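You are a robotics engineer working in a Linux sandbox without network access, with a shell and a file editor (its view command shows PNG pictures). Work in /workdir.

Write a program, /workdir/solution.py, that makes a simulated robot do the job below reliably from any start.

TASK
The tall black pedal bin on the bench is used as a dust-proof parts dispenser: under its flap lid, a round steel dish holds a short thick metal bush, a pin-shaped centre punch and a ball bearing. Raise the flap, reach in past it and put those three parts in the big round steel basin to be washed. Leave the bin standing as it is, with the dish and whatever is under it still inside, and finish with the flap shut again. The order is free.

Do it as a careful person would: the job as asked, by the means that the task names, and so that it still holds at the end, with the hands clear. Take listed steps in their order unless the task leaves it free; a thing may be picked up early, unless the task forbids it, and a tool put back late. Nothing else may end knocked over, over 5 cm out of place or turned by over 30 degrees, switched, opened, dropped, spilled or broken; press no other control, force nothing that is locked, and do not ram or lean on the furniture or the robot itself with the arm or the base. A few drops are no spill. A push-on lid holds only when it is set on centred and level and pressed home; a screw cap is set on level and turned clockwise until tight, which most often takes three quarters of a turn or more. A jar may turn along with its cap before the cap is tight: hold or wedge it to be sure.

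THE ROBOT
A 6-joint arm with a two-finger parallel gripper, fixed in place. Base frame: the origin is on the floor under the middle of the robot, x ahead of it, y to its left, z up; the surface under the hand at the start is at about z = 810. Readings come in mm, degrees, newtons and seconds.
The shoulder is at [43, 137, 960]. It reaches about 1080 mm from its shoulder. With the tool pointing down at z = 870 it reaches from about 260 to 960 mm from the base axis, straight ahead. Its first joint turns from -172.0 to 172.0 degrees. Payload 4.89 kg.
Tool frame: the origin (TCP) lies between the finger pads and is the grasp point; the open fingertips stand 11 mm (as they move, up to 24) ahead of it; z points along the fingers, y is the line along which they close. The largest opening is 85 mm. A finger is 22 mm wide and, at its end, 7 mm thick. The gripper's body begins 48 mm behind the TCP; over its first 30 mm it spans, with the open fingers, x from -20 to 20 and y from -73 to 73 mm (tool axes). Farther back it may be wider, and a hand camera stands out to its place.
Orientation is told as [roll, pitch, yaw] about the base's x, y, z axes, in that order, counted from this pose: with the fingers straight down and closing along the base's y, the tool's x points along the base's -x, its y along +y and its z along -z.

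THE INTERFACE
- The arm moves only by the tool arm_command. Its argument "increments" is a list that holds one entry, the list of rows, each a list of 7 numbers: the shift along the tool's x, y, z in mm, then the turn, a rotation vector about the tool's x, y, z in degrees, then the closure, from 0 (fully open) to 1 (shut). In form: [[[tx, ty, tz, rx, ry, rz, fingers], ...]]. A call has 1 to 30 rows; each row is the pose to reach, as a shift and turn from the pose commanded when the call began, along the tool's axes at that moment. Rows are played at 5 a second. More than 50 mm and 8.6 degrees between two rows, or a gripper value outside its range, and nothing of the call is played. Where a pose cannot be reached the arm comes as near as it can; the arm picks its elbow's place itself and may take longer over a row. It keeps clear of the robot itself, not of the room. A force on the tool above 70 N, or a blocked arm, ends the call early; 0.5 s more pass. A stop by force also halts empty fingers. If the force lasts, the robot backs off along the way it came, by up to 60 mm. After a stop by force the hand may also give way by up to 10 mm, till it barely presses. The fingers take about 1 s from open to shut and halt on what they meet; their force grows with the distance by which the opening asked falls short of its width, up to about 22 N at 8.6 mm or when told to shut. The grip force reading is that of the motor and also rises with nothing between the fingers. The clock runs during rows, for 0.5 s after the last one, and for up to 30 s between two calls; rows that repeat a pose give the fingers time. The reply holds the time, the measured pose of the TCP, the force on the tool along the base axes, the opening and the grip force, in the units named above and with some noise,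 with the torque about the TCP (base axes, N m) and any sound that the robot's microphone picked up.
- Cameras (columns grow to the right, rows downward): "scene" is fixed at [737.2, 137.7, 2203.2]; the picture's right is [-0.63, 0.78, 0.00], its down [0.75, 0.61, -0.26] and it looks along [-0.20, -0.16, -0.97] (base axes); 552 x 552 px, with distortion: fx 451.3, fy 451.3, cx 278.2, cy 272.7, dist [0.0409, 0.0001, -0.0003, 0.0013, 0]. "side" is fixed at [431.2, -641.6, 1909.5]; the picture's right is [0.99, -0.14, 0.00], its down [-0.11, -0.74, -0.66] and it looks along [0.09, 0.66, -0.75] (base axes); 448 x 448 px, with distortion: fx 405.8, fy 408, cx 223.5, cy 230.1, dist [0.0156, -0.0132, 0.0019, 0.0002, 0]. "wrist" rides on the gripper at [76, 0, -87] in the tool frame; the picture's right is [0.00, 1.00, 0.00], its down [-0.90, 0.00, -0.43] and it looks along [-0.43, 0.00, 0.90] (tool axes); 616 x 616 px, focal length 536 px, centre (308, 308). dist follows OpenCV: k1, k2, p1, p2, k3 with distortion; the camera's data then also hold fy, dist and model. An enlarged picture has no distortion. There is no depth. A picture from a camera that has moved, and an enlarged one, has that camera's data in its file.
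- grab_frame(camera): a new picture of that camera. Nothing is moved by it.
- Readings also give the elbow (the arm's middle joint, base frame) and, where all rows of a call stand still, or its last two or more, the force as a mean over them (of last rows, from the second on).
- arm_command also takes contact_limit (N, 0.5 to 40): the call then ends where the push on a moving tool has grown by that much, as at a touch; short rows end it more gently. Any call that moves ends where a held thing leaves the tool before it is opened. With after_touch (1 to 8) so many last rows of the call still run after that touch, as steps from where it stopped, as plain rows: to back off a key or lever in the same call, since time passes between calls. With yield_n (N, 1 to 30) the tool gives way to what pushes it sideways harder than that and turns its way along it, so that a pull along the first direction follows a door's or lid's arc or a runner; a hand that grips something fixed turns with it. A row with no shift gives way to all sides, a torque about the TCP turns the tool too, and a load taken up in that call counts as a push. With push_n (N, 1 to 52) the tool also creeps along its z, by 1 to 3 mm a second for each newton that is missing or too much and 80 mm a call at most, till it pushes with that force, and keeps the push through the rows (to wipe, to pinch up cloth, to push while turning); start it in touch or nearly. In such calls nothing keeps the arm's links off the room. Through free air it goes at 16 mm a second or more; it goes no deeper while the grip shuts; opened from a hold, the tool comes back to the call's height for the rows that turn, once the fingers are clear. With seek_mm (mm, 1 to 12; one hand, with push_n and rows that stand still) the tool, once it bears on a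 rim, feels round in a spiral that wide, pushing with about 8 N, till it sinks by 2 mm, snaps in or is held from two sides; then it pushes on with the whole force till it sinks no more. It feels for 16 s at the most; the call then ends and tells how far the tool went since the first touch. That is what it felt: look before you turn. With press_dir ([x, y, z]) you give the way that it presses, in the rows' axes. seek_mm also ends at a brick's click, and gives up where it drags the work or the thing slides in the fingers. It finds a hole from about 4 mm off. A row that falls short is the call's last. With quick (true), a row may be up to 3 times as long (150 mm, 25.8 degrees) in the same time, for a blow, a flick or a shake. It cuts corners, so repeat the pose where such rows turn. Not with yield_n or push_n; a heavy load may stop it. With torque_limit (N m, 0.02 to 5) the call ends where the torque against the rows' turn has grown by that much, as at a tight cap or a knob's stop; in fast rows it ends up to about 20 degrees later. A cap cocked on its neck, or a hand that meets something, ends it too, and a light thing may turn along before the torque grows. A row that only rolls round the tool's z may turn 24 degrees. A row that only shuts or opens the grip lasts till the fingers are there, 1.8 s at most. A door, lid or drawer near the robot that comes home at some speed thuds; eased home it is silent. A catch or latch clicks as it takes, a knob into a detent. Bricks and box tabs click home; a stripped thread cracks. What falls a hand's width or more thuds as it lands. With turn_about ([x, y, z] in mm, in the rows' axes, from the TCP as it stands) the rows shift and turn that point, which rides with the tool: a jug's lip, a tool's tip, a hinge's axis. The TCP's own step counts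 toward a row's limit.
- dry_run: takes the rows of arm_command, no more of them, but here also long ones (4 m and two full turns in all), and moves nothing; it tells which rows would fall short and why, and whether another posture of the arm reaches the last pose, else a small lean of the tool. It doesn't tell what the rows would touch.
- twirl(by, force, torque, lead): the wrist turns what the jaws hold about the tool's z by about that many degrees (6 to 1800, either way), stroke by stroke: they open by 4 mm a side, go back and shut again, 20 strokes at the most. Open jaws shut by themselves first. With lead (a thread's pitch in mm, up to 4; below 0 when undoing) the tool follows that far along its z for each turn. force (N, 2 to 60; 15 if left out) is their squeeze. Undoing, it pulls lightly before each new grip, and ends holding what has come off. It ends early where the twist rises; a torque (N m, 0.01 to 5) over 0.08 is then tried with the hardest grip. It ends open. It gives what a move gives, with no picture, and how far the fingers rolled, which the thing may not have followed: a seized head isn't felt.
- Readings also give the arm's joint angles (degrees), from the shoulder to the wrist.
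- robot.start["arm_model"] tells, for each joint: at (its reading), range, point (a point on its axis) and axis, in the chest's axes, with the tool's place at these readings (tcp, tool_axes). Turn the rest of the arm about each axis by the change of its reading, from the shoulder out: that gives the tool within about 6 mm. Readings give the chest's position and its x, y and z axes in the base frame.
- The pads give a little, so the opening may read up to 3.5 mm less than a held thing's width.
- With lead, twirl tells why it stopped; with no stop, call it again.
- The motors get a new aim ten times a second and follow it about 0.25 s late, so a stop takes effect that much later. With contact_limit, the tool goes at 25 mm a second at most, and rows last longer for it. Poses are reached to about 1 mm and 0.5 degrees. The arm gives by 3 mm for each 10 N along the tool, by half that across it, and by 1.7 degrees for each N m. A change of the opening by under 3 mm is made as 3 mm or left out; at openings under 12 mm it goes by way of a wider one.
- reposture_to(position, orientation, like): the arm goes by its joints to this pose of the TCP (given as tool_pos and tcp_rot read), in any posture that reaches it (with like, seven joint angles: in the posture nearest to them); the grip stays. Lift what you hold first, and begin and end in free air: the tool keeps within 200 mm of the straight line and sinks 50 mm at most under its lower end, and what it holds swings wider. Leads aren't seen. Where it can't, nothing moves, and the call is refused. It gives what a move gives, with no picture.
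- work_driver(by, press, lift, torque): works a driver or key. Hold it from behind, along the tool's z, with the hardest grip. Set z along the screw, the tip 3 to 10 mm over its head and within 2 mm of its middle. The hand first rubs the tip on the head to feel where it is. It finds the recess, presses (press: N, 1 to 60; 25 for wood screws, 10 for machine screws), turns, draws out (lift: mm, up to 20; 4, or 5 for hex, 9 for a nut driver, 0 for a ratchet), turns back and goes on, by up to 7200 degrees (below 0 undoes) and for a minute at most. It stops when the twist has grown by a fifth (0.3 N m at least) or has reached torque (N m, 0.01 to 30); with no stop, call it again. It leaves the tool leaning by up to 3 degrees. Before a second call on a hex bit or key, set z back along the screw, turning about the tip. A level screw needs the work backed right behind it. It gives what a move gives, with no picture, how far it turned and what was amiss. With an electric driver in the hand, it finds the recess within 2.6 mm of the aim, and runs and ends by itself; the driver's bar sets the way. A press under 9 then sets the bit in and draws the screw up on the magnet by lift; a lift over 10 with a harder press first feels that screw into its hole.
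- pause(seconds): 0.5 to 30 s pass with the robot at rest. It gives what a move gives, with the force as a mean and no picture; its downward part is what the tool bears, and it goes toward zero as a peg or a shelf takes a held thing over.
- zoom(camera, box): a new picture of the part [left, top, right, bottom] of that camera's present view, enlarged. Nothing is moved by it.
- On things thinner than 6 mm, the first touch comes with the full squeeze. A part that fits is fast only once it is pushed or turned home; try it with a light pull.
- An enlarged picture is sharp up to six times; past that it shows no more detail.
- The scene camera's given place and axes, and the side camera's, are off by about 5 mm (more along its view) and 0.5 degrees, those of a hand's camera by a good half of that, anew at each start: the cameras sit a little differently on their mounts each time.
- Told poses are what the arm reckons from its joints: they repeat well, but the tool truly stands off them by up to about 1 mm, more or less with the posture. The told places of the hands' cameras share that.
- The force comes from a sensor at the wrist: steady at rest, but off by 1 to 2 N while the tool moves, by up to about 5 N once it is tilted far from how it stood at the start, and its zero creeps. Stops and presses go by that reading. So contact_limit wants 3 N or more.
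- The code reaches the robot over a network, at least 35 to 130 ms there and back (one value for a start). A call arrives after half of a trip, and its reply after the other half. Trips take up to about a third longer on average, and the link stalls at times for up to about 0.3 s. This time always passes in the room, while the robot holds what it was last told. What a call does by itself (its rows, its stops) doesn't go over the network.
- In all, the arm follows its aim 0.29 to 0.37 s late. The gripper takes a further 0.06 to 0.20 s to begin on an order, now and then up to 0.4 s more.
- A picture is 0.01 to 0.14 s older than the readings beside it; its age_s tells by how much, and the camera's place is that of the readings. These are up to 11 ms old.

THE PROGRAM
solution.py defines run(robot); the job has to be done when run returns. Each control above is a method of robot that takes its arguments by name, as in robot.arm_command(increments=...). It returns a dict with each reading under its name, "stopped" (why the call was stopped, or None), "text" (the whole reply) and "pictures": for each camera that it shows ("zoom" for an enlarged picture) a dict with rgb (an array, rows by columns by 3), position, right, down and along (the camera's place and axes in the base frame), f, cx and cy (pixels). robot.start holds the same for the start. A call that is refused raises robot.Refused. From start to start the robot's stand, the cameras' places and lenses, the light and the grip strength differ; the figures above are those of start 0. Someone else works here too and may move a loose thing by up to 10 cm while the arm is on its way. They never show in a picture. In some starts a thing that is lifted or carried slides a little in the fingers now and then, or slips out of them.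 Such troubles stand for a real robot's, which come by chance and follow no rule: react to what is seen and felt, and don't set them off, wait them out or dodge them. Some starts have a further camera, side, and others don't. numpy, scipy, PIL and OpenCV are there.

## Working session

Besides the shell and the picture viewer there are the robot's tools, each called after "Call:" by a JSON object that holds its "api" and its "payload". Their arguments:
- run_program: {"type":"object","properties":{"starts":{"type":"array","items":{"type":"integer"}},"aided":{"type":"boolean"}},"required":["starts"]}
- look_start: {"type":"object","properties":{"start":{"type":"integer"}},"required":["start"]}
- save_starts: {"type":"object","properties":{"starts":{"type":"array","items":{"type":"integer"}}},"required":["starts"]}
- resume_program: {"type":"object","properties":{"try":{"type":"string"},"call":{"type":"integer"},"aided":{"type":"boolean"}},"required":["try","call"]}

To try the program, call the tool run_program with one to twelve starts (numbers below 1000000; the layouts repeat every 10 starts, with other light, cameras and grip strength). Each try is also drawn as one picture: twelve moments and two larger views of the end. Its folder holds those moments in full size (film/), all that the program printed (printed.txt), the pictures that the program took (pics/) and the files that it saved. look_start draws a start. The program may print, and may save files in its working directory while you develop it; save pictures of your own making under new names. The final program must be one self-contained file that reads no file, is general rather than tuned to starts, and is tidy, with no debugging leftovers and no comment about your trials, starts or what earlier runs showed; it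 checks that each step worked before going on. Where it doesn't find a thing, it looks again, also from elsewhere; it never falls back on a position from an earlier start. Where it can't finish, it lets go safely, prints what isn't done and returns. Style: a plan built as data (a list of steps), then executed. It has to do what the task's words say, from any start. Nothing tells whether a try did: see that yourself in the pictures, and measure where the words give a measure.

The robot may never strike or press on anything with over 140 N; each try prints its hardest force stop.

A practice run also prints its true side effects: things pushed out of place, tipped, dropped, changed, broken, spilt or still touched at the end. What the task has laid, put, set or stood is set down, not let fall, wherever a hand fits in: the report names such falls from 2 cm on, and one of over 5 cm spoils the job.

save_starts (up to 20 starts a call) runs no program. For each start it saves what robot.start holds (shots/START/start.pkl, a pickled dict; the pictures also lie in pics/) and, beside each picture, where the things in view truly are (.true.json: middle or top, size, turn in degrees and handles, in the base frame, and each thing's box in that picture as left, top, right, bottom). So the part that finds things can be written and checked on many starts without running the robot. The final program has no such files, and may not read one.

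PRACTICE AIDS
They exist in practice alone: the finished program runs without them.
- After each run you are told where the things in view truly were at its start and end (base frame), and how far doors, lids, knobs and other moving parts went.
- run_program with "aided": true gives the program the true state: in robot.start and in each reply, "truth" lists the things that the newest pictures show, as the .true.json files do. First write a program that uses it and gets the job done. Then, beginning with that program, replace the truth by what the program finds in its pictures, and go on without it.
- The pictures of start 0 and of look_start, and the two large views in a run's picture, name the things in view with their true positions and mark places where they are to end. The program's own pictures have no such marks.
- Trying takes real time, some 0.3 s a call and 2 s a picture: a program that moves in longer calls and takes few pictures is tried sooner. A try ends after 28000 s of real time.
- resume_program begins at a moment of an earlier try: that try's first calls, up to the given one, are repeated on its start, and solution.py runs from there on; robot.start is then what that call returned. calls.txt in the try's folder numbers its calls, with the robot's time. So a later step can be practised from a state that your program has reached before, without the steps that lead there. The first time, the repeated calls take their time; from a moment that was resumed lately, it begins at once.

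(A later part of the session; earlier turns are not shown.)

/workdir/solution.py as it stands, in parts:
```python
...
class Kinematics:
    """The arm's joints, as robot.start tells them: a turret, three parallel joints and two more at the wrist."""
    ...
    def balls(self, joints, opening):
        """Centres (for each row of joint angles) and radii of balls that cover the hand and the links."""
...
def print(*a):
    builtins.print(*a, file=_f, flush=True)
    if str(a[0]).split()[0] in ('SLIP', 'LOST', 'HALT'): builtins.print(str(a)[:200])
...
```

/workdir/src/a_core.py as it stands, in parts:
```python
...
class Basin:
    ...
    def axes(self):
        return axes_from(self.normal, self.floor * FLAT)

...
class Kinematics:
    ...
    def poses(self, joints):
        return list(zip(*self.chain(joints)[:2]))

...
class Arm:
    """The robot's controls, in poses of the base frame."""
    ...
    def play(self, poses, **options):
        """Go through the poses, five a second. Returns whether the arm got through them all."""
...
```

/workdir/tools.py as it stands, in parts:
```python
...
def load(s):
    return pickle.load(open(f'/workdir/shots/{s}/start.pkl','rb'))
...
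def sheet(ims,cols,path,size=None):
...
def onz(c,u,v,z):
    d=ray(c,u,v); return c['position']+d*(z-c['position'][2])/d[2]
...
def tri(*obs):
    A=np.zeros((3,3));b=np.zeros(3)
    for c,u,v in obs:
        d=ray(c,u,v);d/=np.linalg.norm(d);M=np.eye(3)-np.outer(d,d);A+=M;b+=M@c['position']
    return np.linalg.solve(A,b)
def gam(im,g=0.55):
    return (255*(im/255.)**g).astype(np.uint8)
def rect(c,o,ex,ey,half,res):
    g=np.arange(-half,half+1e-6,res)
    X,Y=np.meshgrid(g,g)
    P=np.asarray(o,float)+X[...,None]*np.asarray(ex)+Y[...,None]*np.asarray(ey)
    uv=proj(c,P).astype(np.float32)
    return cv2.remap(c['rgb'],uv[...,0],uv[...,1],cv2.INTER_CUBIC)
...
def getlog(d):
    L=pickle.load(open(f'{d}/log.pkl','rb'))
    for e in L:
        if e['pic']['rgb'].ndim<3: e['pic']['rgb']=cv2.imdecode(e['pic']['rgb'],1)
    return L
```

```bash
cd /workdir; cat > ex3.py <<'EOF'

def run(robot):
    a = Arm(robot); k = a.kin
    def probe(q):
        n = 24
        qs = [a.joints + (q - a.joints) * i / n for i in range(1, n + 1)]
        rows = [[*(a.axes.T @ (p - a.place)), *Rotation.from_matrix(a.axes.T @ r).as_rotvec(degrees=True), 0] for p, r in k.poses(np.array(qs))]
        return robot.dry_run(increments=[np.round(rows, 3).tolist()]), qs
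    import re
    first = True
    for j2, j3 in ((20, 35), (10, 45), (5, 47), (0, 55), (-10, 70), (-25, 100), (-35, 130), (0, 140)):
        q0 = np.array([-40, j2, j3, j2 + j3, 90, -40.])
        a.play(k.poses(np.array([a.joints + (np.array([a.joints[0] * 0 + 10, *q0[1:]]) - a.joints) * i / 20 for i in range(1, 21)])))
        for tgt in (-130, 150):
            q = a.joints.copy(); q[0] = tgt
            r, qs = probe(q)
            if first: print(r); first = False
            m = re.search(r'row (\d+)', r['text'])
            print(j2, j3, a.joints.round(0), tgt, qs[int(m.group(1)) - 1][0].round() if m else None, r['text'][:130].replace('\n', ' '))
EOF
cat src/a_core.py ex3.py > solution.py; python3 -c "
from tools import *
a=load(2)['pictures']['scene'];b=load(6)['pictures']['scene'];c=load(8)['pictures']['scene']
s=552/500
print(tri((a,232*s,128*s),(c,252*s,105*s)))
print(onz(b,266*s,107*s,800))
"
```

```text
[ 106.56853336 -132.45970353 1163.22427088]
[ -72.83229586 -176.02489293  800.        ]
```

Call:
{"api": "run_program", "payload": {"starts": [0], "aided": true}}

```text
start 0: the program ran to its end; ended at 39 s after 24 calls; force stops 0; side effects: none; picture: runs/009_start0/film.png
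truly, at the start (base frame, mm): pedal bin lid middle [480.0, -309.0, 1173.0], turned to -0.0 degrees (shut 0.0, open 94.0); steel basin middle [833.0, 262.0, 904.0], turned -90.0 degrees
truly, at the end (base frame, mm): pedal bin lid middle [480.0, -309.0, 1173.0], turned to -0.0 degrees (shut 0.0, open 94.0); steel basin middle [833.0, 262.0, 904.0], turned -90.0 degrees; rubber mount block middle [580.0, 422.0, 664.0], turned -90.0 degrees; worn brake shoe middle [436.0, 485.0, 633.0], turned 77.0 degrees; pedal middle [480.0, -160.0, 849.0], turned to -0.0 degrees (shut 0.0, open 6.0); big socket middle [707.0, -7.0, 830.0], turned -90.0 degrees; float bowl middle [775.0, 217.0, 856.0], turned -70.0 degrees; ten millimetre spanner middle [692.0, 443.0, 813.0], turned -91.0 degrees; brake rod middle [531.0, 530.0, 686.0], turned -149.0 degrees; mudguard stay middle [422.0, 533.0, 624.0], turned -158.0 degrees; green brake shoe pack middle [547.0, 513.0, 652.0], turned -98.0 degrees; coil spring middle [687.0, -103.0, 816.0], turned 88.0 degrees; steel heat shield middle [527.0, 599.0, 678.0], turned -89.0 degrees; carburettor middle [797.0, 315.0, 892.0], turned 0.0 degrees
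truly, parts that move: pedal bin lid turns from 0 (shut) to 94 (open) degrees: -0 at the start, -0 to -0 on the way, -0 at the end; pedal turns from 0 (shut) to 6 (open) degrees: -0 at the start, -0 to -0 on the way, -0 at the end
.  55.  90. -40.] -130 -101.0 would fall short: row 19, 20, 21, 22, 23, 24 (row 19: the arm would meet the robot's body; short by 51.0 mm and 6.0 degrees; no cl
10 45 [ 10.  10.  45.  55.  90. -40.] 150 127.0 would fall short: row 20, 21, 22, 23, 24 (row 20: the arm would meet the robot's body; short by 18.0 mm and 2.0 degrees; another p
5 47 [ 10.   5.  46.  52.  90. -40.] -130 -95.0 would fall short: row 18, 19, 20, 21, 22, 23, 24 (row 18: the arm would meet the robot's body; short by 46.0 mm and 6.0 degrees; n
5 47 [ 10.   5.  46.  52.  90. -40.] 150 127.0 would fall short: row 20, 21, 22, 23, 24 (row 20: the arm would meet the robot's body; short by 33.0 mm and 4.0 degrees; another p
0 55 [ 10.   0.  55.  55.  90. -40.] -130 -89.0 would fall short: row 17, 18, 19, 20, 21, 22, 23, 24 (row 17: the arm would meet the robot's body; short by 42.0 mm and 5.0 degree
0 55 [ 10.   0.  55.  55.  90. -40.] 150 121.0 would fall short: row 19, 20, 21, 22, 23, 24 (row 19: the arm would meet the robot's body; short by 46.0 mm and 6.0 degrees; anoth
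-10 70 [ 10. -10.  70.  60.  90. -40.] -130 -89.0 would fall short: row 17, 18, 19, 20, 21, 22, 23, 24 (row 17: the arm would meet the robot's body; short by 41.0 mm and 6.0 degree
-10 70 [ 10. -10.  70.  60.  90. -40.] 150 92.0 would fall short: row 14, 15, 16, 17, 18, 19, 20, 21, 22, 23, 24 (row 14: the arm would meet the robot's body; short by 26.0 mm an
-25 100 [ 10. -25. 100.  75.  90. -40.] -130 -107.0 would fall short: row 20, 21, 22, 23, 24 (row 20: the arm would meet the robot's body; short by 21.0 mm and 4.0 degrees; no clear 
-25 100 [ 10. -25. 100.  75.  90. -40.] 150 33.0 would fall short: row 4, 5, 6, 7, 8, 9, 10, 11, 12, 13, 14, 15, 16, 17, 18, 19, 20, 21, 22, 23, 24 (row 4: the arm would meet the 
-35 130 [ 10. -35. 130.  94.  90. -40.] -130 -118.0 would fall short: row 22, 23, 24 (row 22: the arm would meet the robot's body; short by 13.0 mm and 3.0 degrees; no clear posture 
-35 130 [ 10. -35. 130.  94.  90. -40.] 150 33.0 would fall short: row 4, 5, 6, 7, 8, 9, 10, 11, 12, 13, 14, 15, 16, 17, 18, 19, 20, 21, 22, 23, 24 (row 4: the arm would meet the 
0 140 [ 10.  -0. 140. 140.  90. -40.] -130 -107.0 would fall short: row 20, 21, 22, 23, 24 (row 20: the arm would meet the robot's body; short by 5.0 mm and 1.0 degrees; no clear p
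0 140 [ 10.  -0. 140. 140.  90. -40.] 150 115.0 would fall short: row 18, 19, 20, 21, 22, 23, 24 (row 18: the arm would meet the robot's body; short by 7.0 mm and 1.0 degrees; no
```

```bash
cd /workdir; cat runs/009_start0/printed.txt | cut -c1-400 | head -4; python3 -c "
from tools import *
ims=[]
for s in (2,6,8,3,1,4):
    c=load(s)['pictures']['scene']
    ims.append(gam(rect(c,[0,0,850],[1,0,0],[0,-1,0],400,1.6)))
sheet(ims,3,'v.png')
"
cat > t3.py <<'EOF'
from solution import *; from tools import *
k=Kinematics(load(0))
data=[(10,45,-101),(10,45,127),(5,46,-95),(5,46,127),(0,55,-89),(0,55,121),(-10,70,-89),(-10,70,92),(-25,100,-107),(-25,100,33),(-35,130,-118),(-35,130,33),(0,140,-107),(0,140,115)]
Q=[];Q2=[]
for j2,j3,j1 in data:
    Q.append([j1,j2,j3,j2+j3,90,-40]);Q2.append([j1-np.sign(j1)*5.8,j2,j3,j2+j3,90,-40])
Q.append([-91,4,49,52,44,-89]);Q2.append([-89.5,5.7,46.6,49.6,44,-89])
c,r=k.balls(np.array(Q,float),85);c2,_=k.balls(np.array(Q2,float),85)
best=[]
for x in range(-250,50,5):
  for y in range(-300,0,5):
    d=(np.hypot(c[...,0]-x,c[...,1]-y)-r).min(1);d2=(np.hypot(c2[...,0]-x,c2[...,1]-y)-r).min(1)
    for R in range(10,120,5):
        best.append(((np.maximum(d-R,0)**2+np.maximum(R-d2,0)**2).sum(),x,y,R))
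best.sort();print(best[:8])
_,x,y,R=best[0];print((np.hypot(c[...,0]-x,c[...,1]-y)-r).min(1).round(),(np.hypot(c2[...,0]-x,c2[...,1]-y)-r).min(1).round())
EOF
python3 t3.py
```

```text
{'stopped': None, 'text': "would fall short: row 21, 22, 23, 24 (row 21: the arm would meet the robot's body; short by 40.0 mm and 4.0 degrees; no clear posture reaches the last pose from here)", 'would fall short': "row 21, 22, 23, 24 (row 21: the arm would meet the robot's body; short by 40.0 mm and 4.0 degrees; no clear posture reaches the last pose from here)", 'truth': [{'name': 'pedal bin li
20 35 [ 10.  20.  35.  55.  90. -40.] -130 -112.0 would fall short: row 21, 22, 23, 24 (row 21: the arm would meet the robot's body; short by 40.0 mm and 4.0 degrees; no clear post
20 35 [ 10.  20.  35.  55.  90. -40.] 150 127.0 would fall short: row 20, 21, 22, 23, 24 (row 20: the arm would meet the robot's body; short by 10.0 mm and 1.0 degrees; no clear 
10 45 [ 10.  10.  45.  55.  90. -40.] -130 -101.0 would fall short: row 19, 20, 21, 22, 23, 24 (row 19: the arm would meet the robot's body; short by 51.0 mm and 6.0 degrees; no cl
[(np.float64(2833.9038343606007), -10, -90, 10), (np.float64(2846.0382459117086), -10, -85, 10), (np.float64(2880.67491142833), -10, -80, 10), (np.float64(3039.462908081656), -5, -85, 10), (np.float64(3064.681875837824), -5, -80, 10), (np.float64(3075.330933077277), -5, -90, 10), (np.float64(3077.451777948277), -10, -75, 10), (np.float64(3084.563633827901), -10, -95, 10)]
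[ -5.  37.  18.   2.  27. -18.  28.  -4.  -2.  -4. -18.  -1.  -4.  -6.
  25.] [  2.  49.  24.  14.  36.  -7.  36. -10.   7.   7. -10.   9.   6.   5.
  21.]
```

View /workdir/v.png

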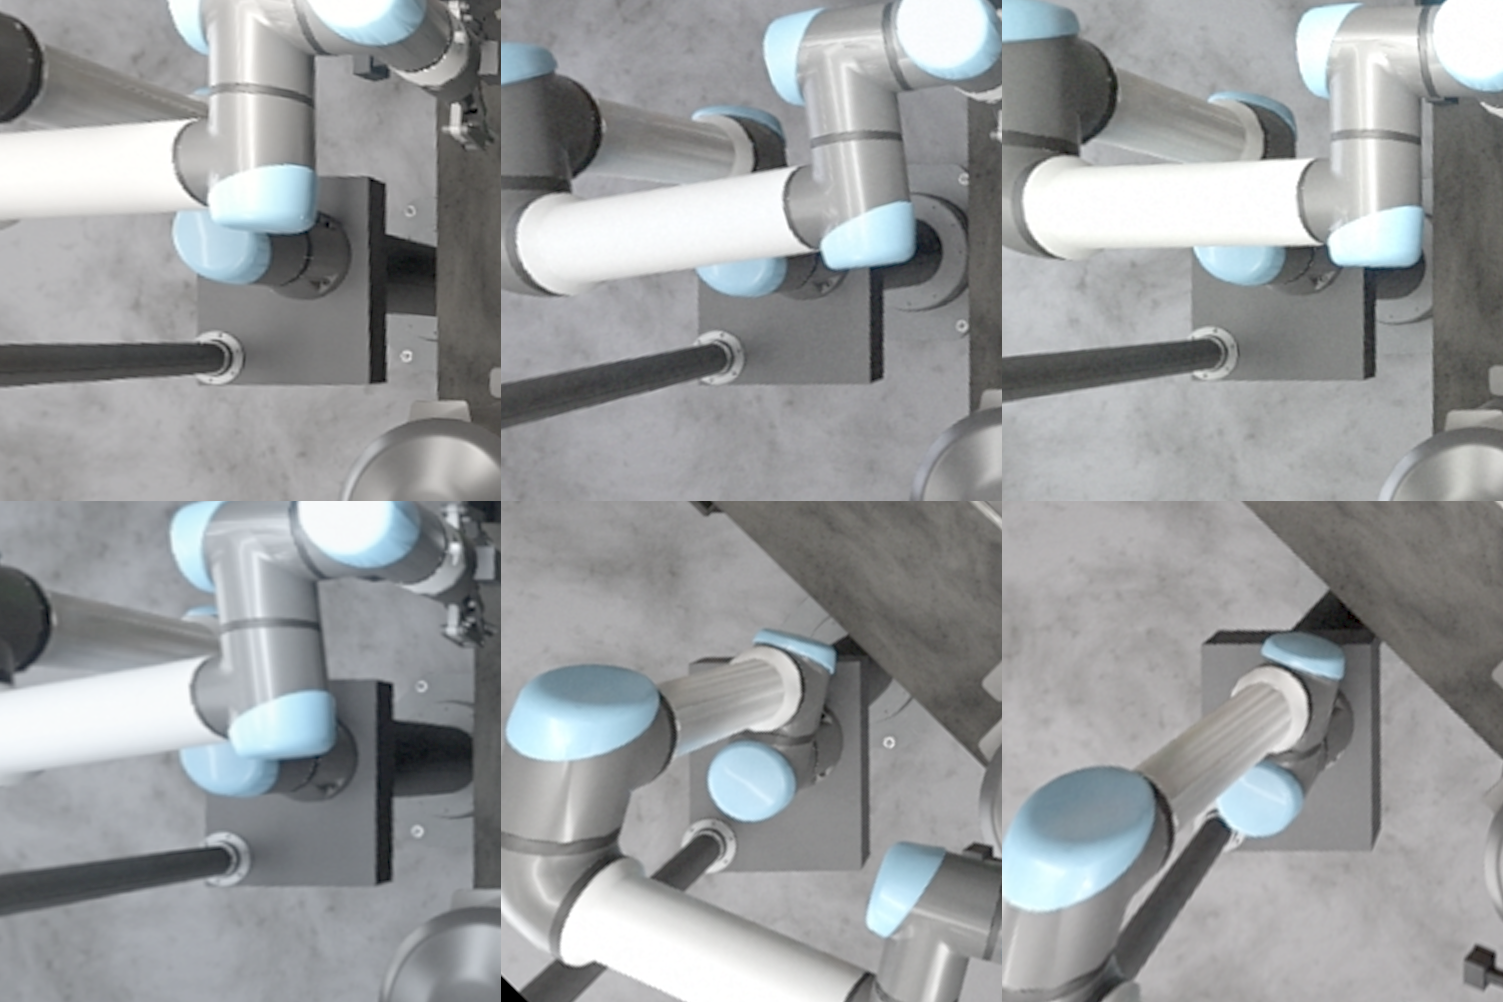

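```bash
cd /workdir; cat > t3.py <<'EOF'
from solution import *; from tools import *
k=Kinematics(load(0))
data=[(20,35,-112),(20,35,127),(10,45,-101),(10,45,127),(5,46,-95),(5,46,127),(0,55,-89),(0,55,121),(-10,70,-89),(-10,70,92),(-25,100,-107),(-25,100,33),(-35,130,-118),(-35,130,33),(0,140,-107),(0,140,115)]
Q=[];Q2=[]
for j2,j3,j1 in data:
    Q.append([j1,j2,j3,j2+j3,90,-40]);Q2.append([j1-np.sign(j1)*5.8,j2,j3,j2+j3,90,-40])
Q.append([-91,4,49,52,44,-89]);Q2.append([-89.5,5.7,46.6,49.6,44,-89])
c,r=k.balls(np.array(Q,float),85);c2,_=k.balls(np.array(Q2,float),85)
def D(c,p):
    post=np.hypot(c[...,0]+60,c[...,1]+170)-p[4]
    head=np.linalg.norm(c-p[:3],axis=-1)-p[3]
    return (np.minimum(post,head)-r).min(1)
print(D(c,np.array([0,0,9000,0,0])).round(),D(c2,np.array([0,0,9000,0,0])).round())
res=[]
for z in (1300,1400,1500,1600,1700):
  for x in (-60,0):
    f=lambda p:np.r_[np.maximum(D(c,p),0),np.maximum(-D(c2,p),0),0.02*p[3]]
    o=least_squares(f,[x,-150,z,70,30]);res.append((o.cost,o.x.round()))
for x in sorted(res,key=lambda t:t[0]):print(x)
EOF
python3 t3.py; python3 -c "
from tools import *
sheet([load(s)['pictures']['side']['rgb'] for s in range(8)],4,'v.png')
"
```

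```text
[  4. 147.  43.  80.  60.  47.  79.  29.  78.  23.   5.  15.  10.  28.
  22.  42.  72.] [ 21. 164.  60.  95.  77.  61.  95.  41.  95.  38.  25.  33.  16.  49.
  40.  55.  77.]
(np.float64(390.7979201982961), array([-171.,  -85., 1690.,  260.,   22.]))
(np.float64(390.9988859046061), array([-172.,  -85., 1689.,  260.,   22.]))
(np.float64(420.8972058119766), array([-149.,  -69., 1686.,  249.,   22.]))
(np.float64(421.3820748376077), array([-149.,  -69., 1686.,  249.,   22.]))
(np.float64(1331.0044574234773), array([  -6.,   17., 1331.,   16.,   26.]))
(np.float64(2624.5907760821697), array([ -50.,   60., 1347.,   -2.,   46.]))
(np.float64(6789.992189672109), array([  27., -276., 1622.,    4.,   49.]))
(np.float64(7671.467850044561), array([   0., -150., -784.,   -0.,   56.]))
(np.float64(7671.4678500445625), array([1105., -422., 2735.,   -0.,   56.]))
(np.float64(7671.46785008144), array([ 251., -222.,    5.,    0.,   56.]))
```

View /workdir/v.png

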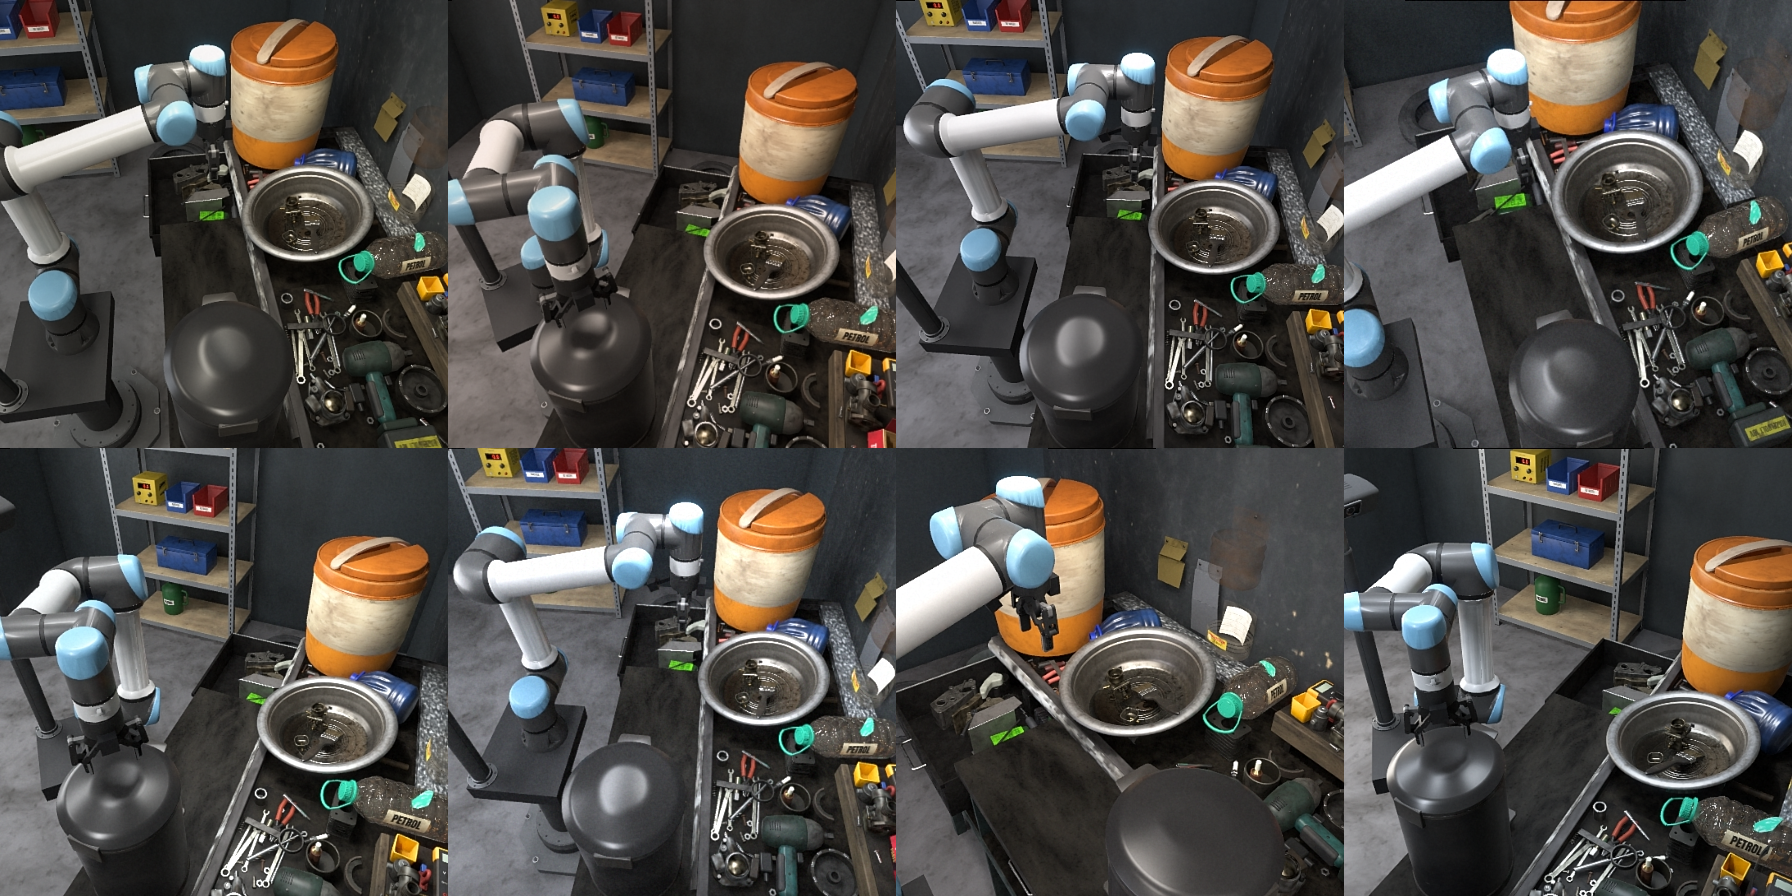

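```bash
cd /workdir; cat >> tools.py <<'EOF'
import glob,os,re
def logs(pat='runs/00[78]_start*'):
    ds=sorted(glob.glob(pat),key=lambda d:int(d.split('start')[1]))
    for d in ds:
        if os.path.exists(d+'/log.pkl'): yield int(d.split('start')[1]),getlog(d)
def tagged(L,t): return [e for e in L if e['tag']==t]
EOF
python3 -c "
from tools import *
A=[];B=[]
for s,L in logs():
    A.append(tagged(L,'lid%d'%(s%2))[0]['pic']['rgb']);B.append(tagged(L,'dish%d'%(s%3))[0]['pic']['rgb'])
sheet(A,6,'v.png',330);sheet([b[60:480,98:518] for b in B],6,'v2.png',330)
"
```

```text
(no output)
```

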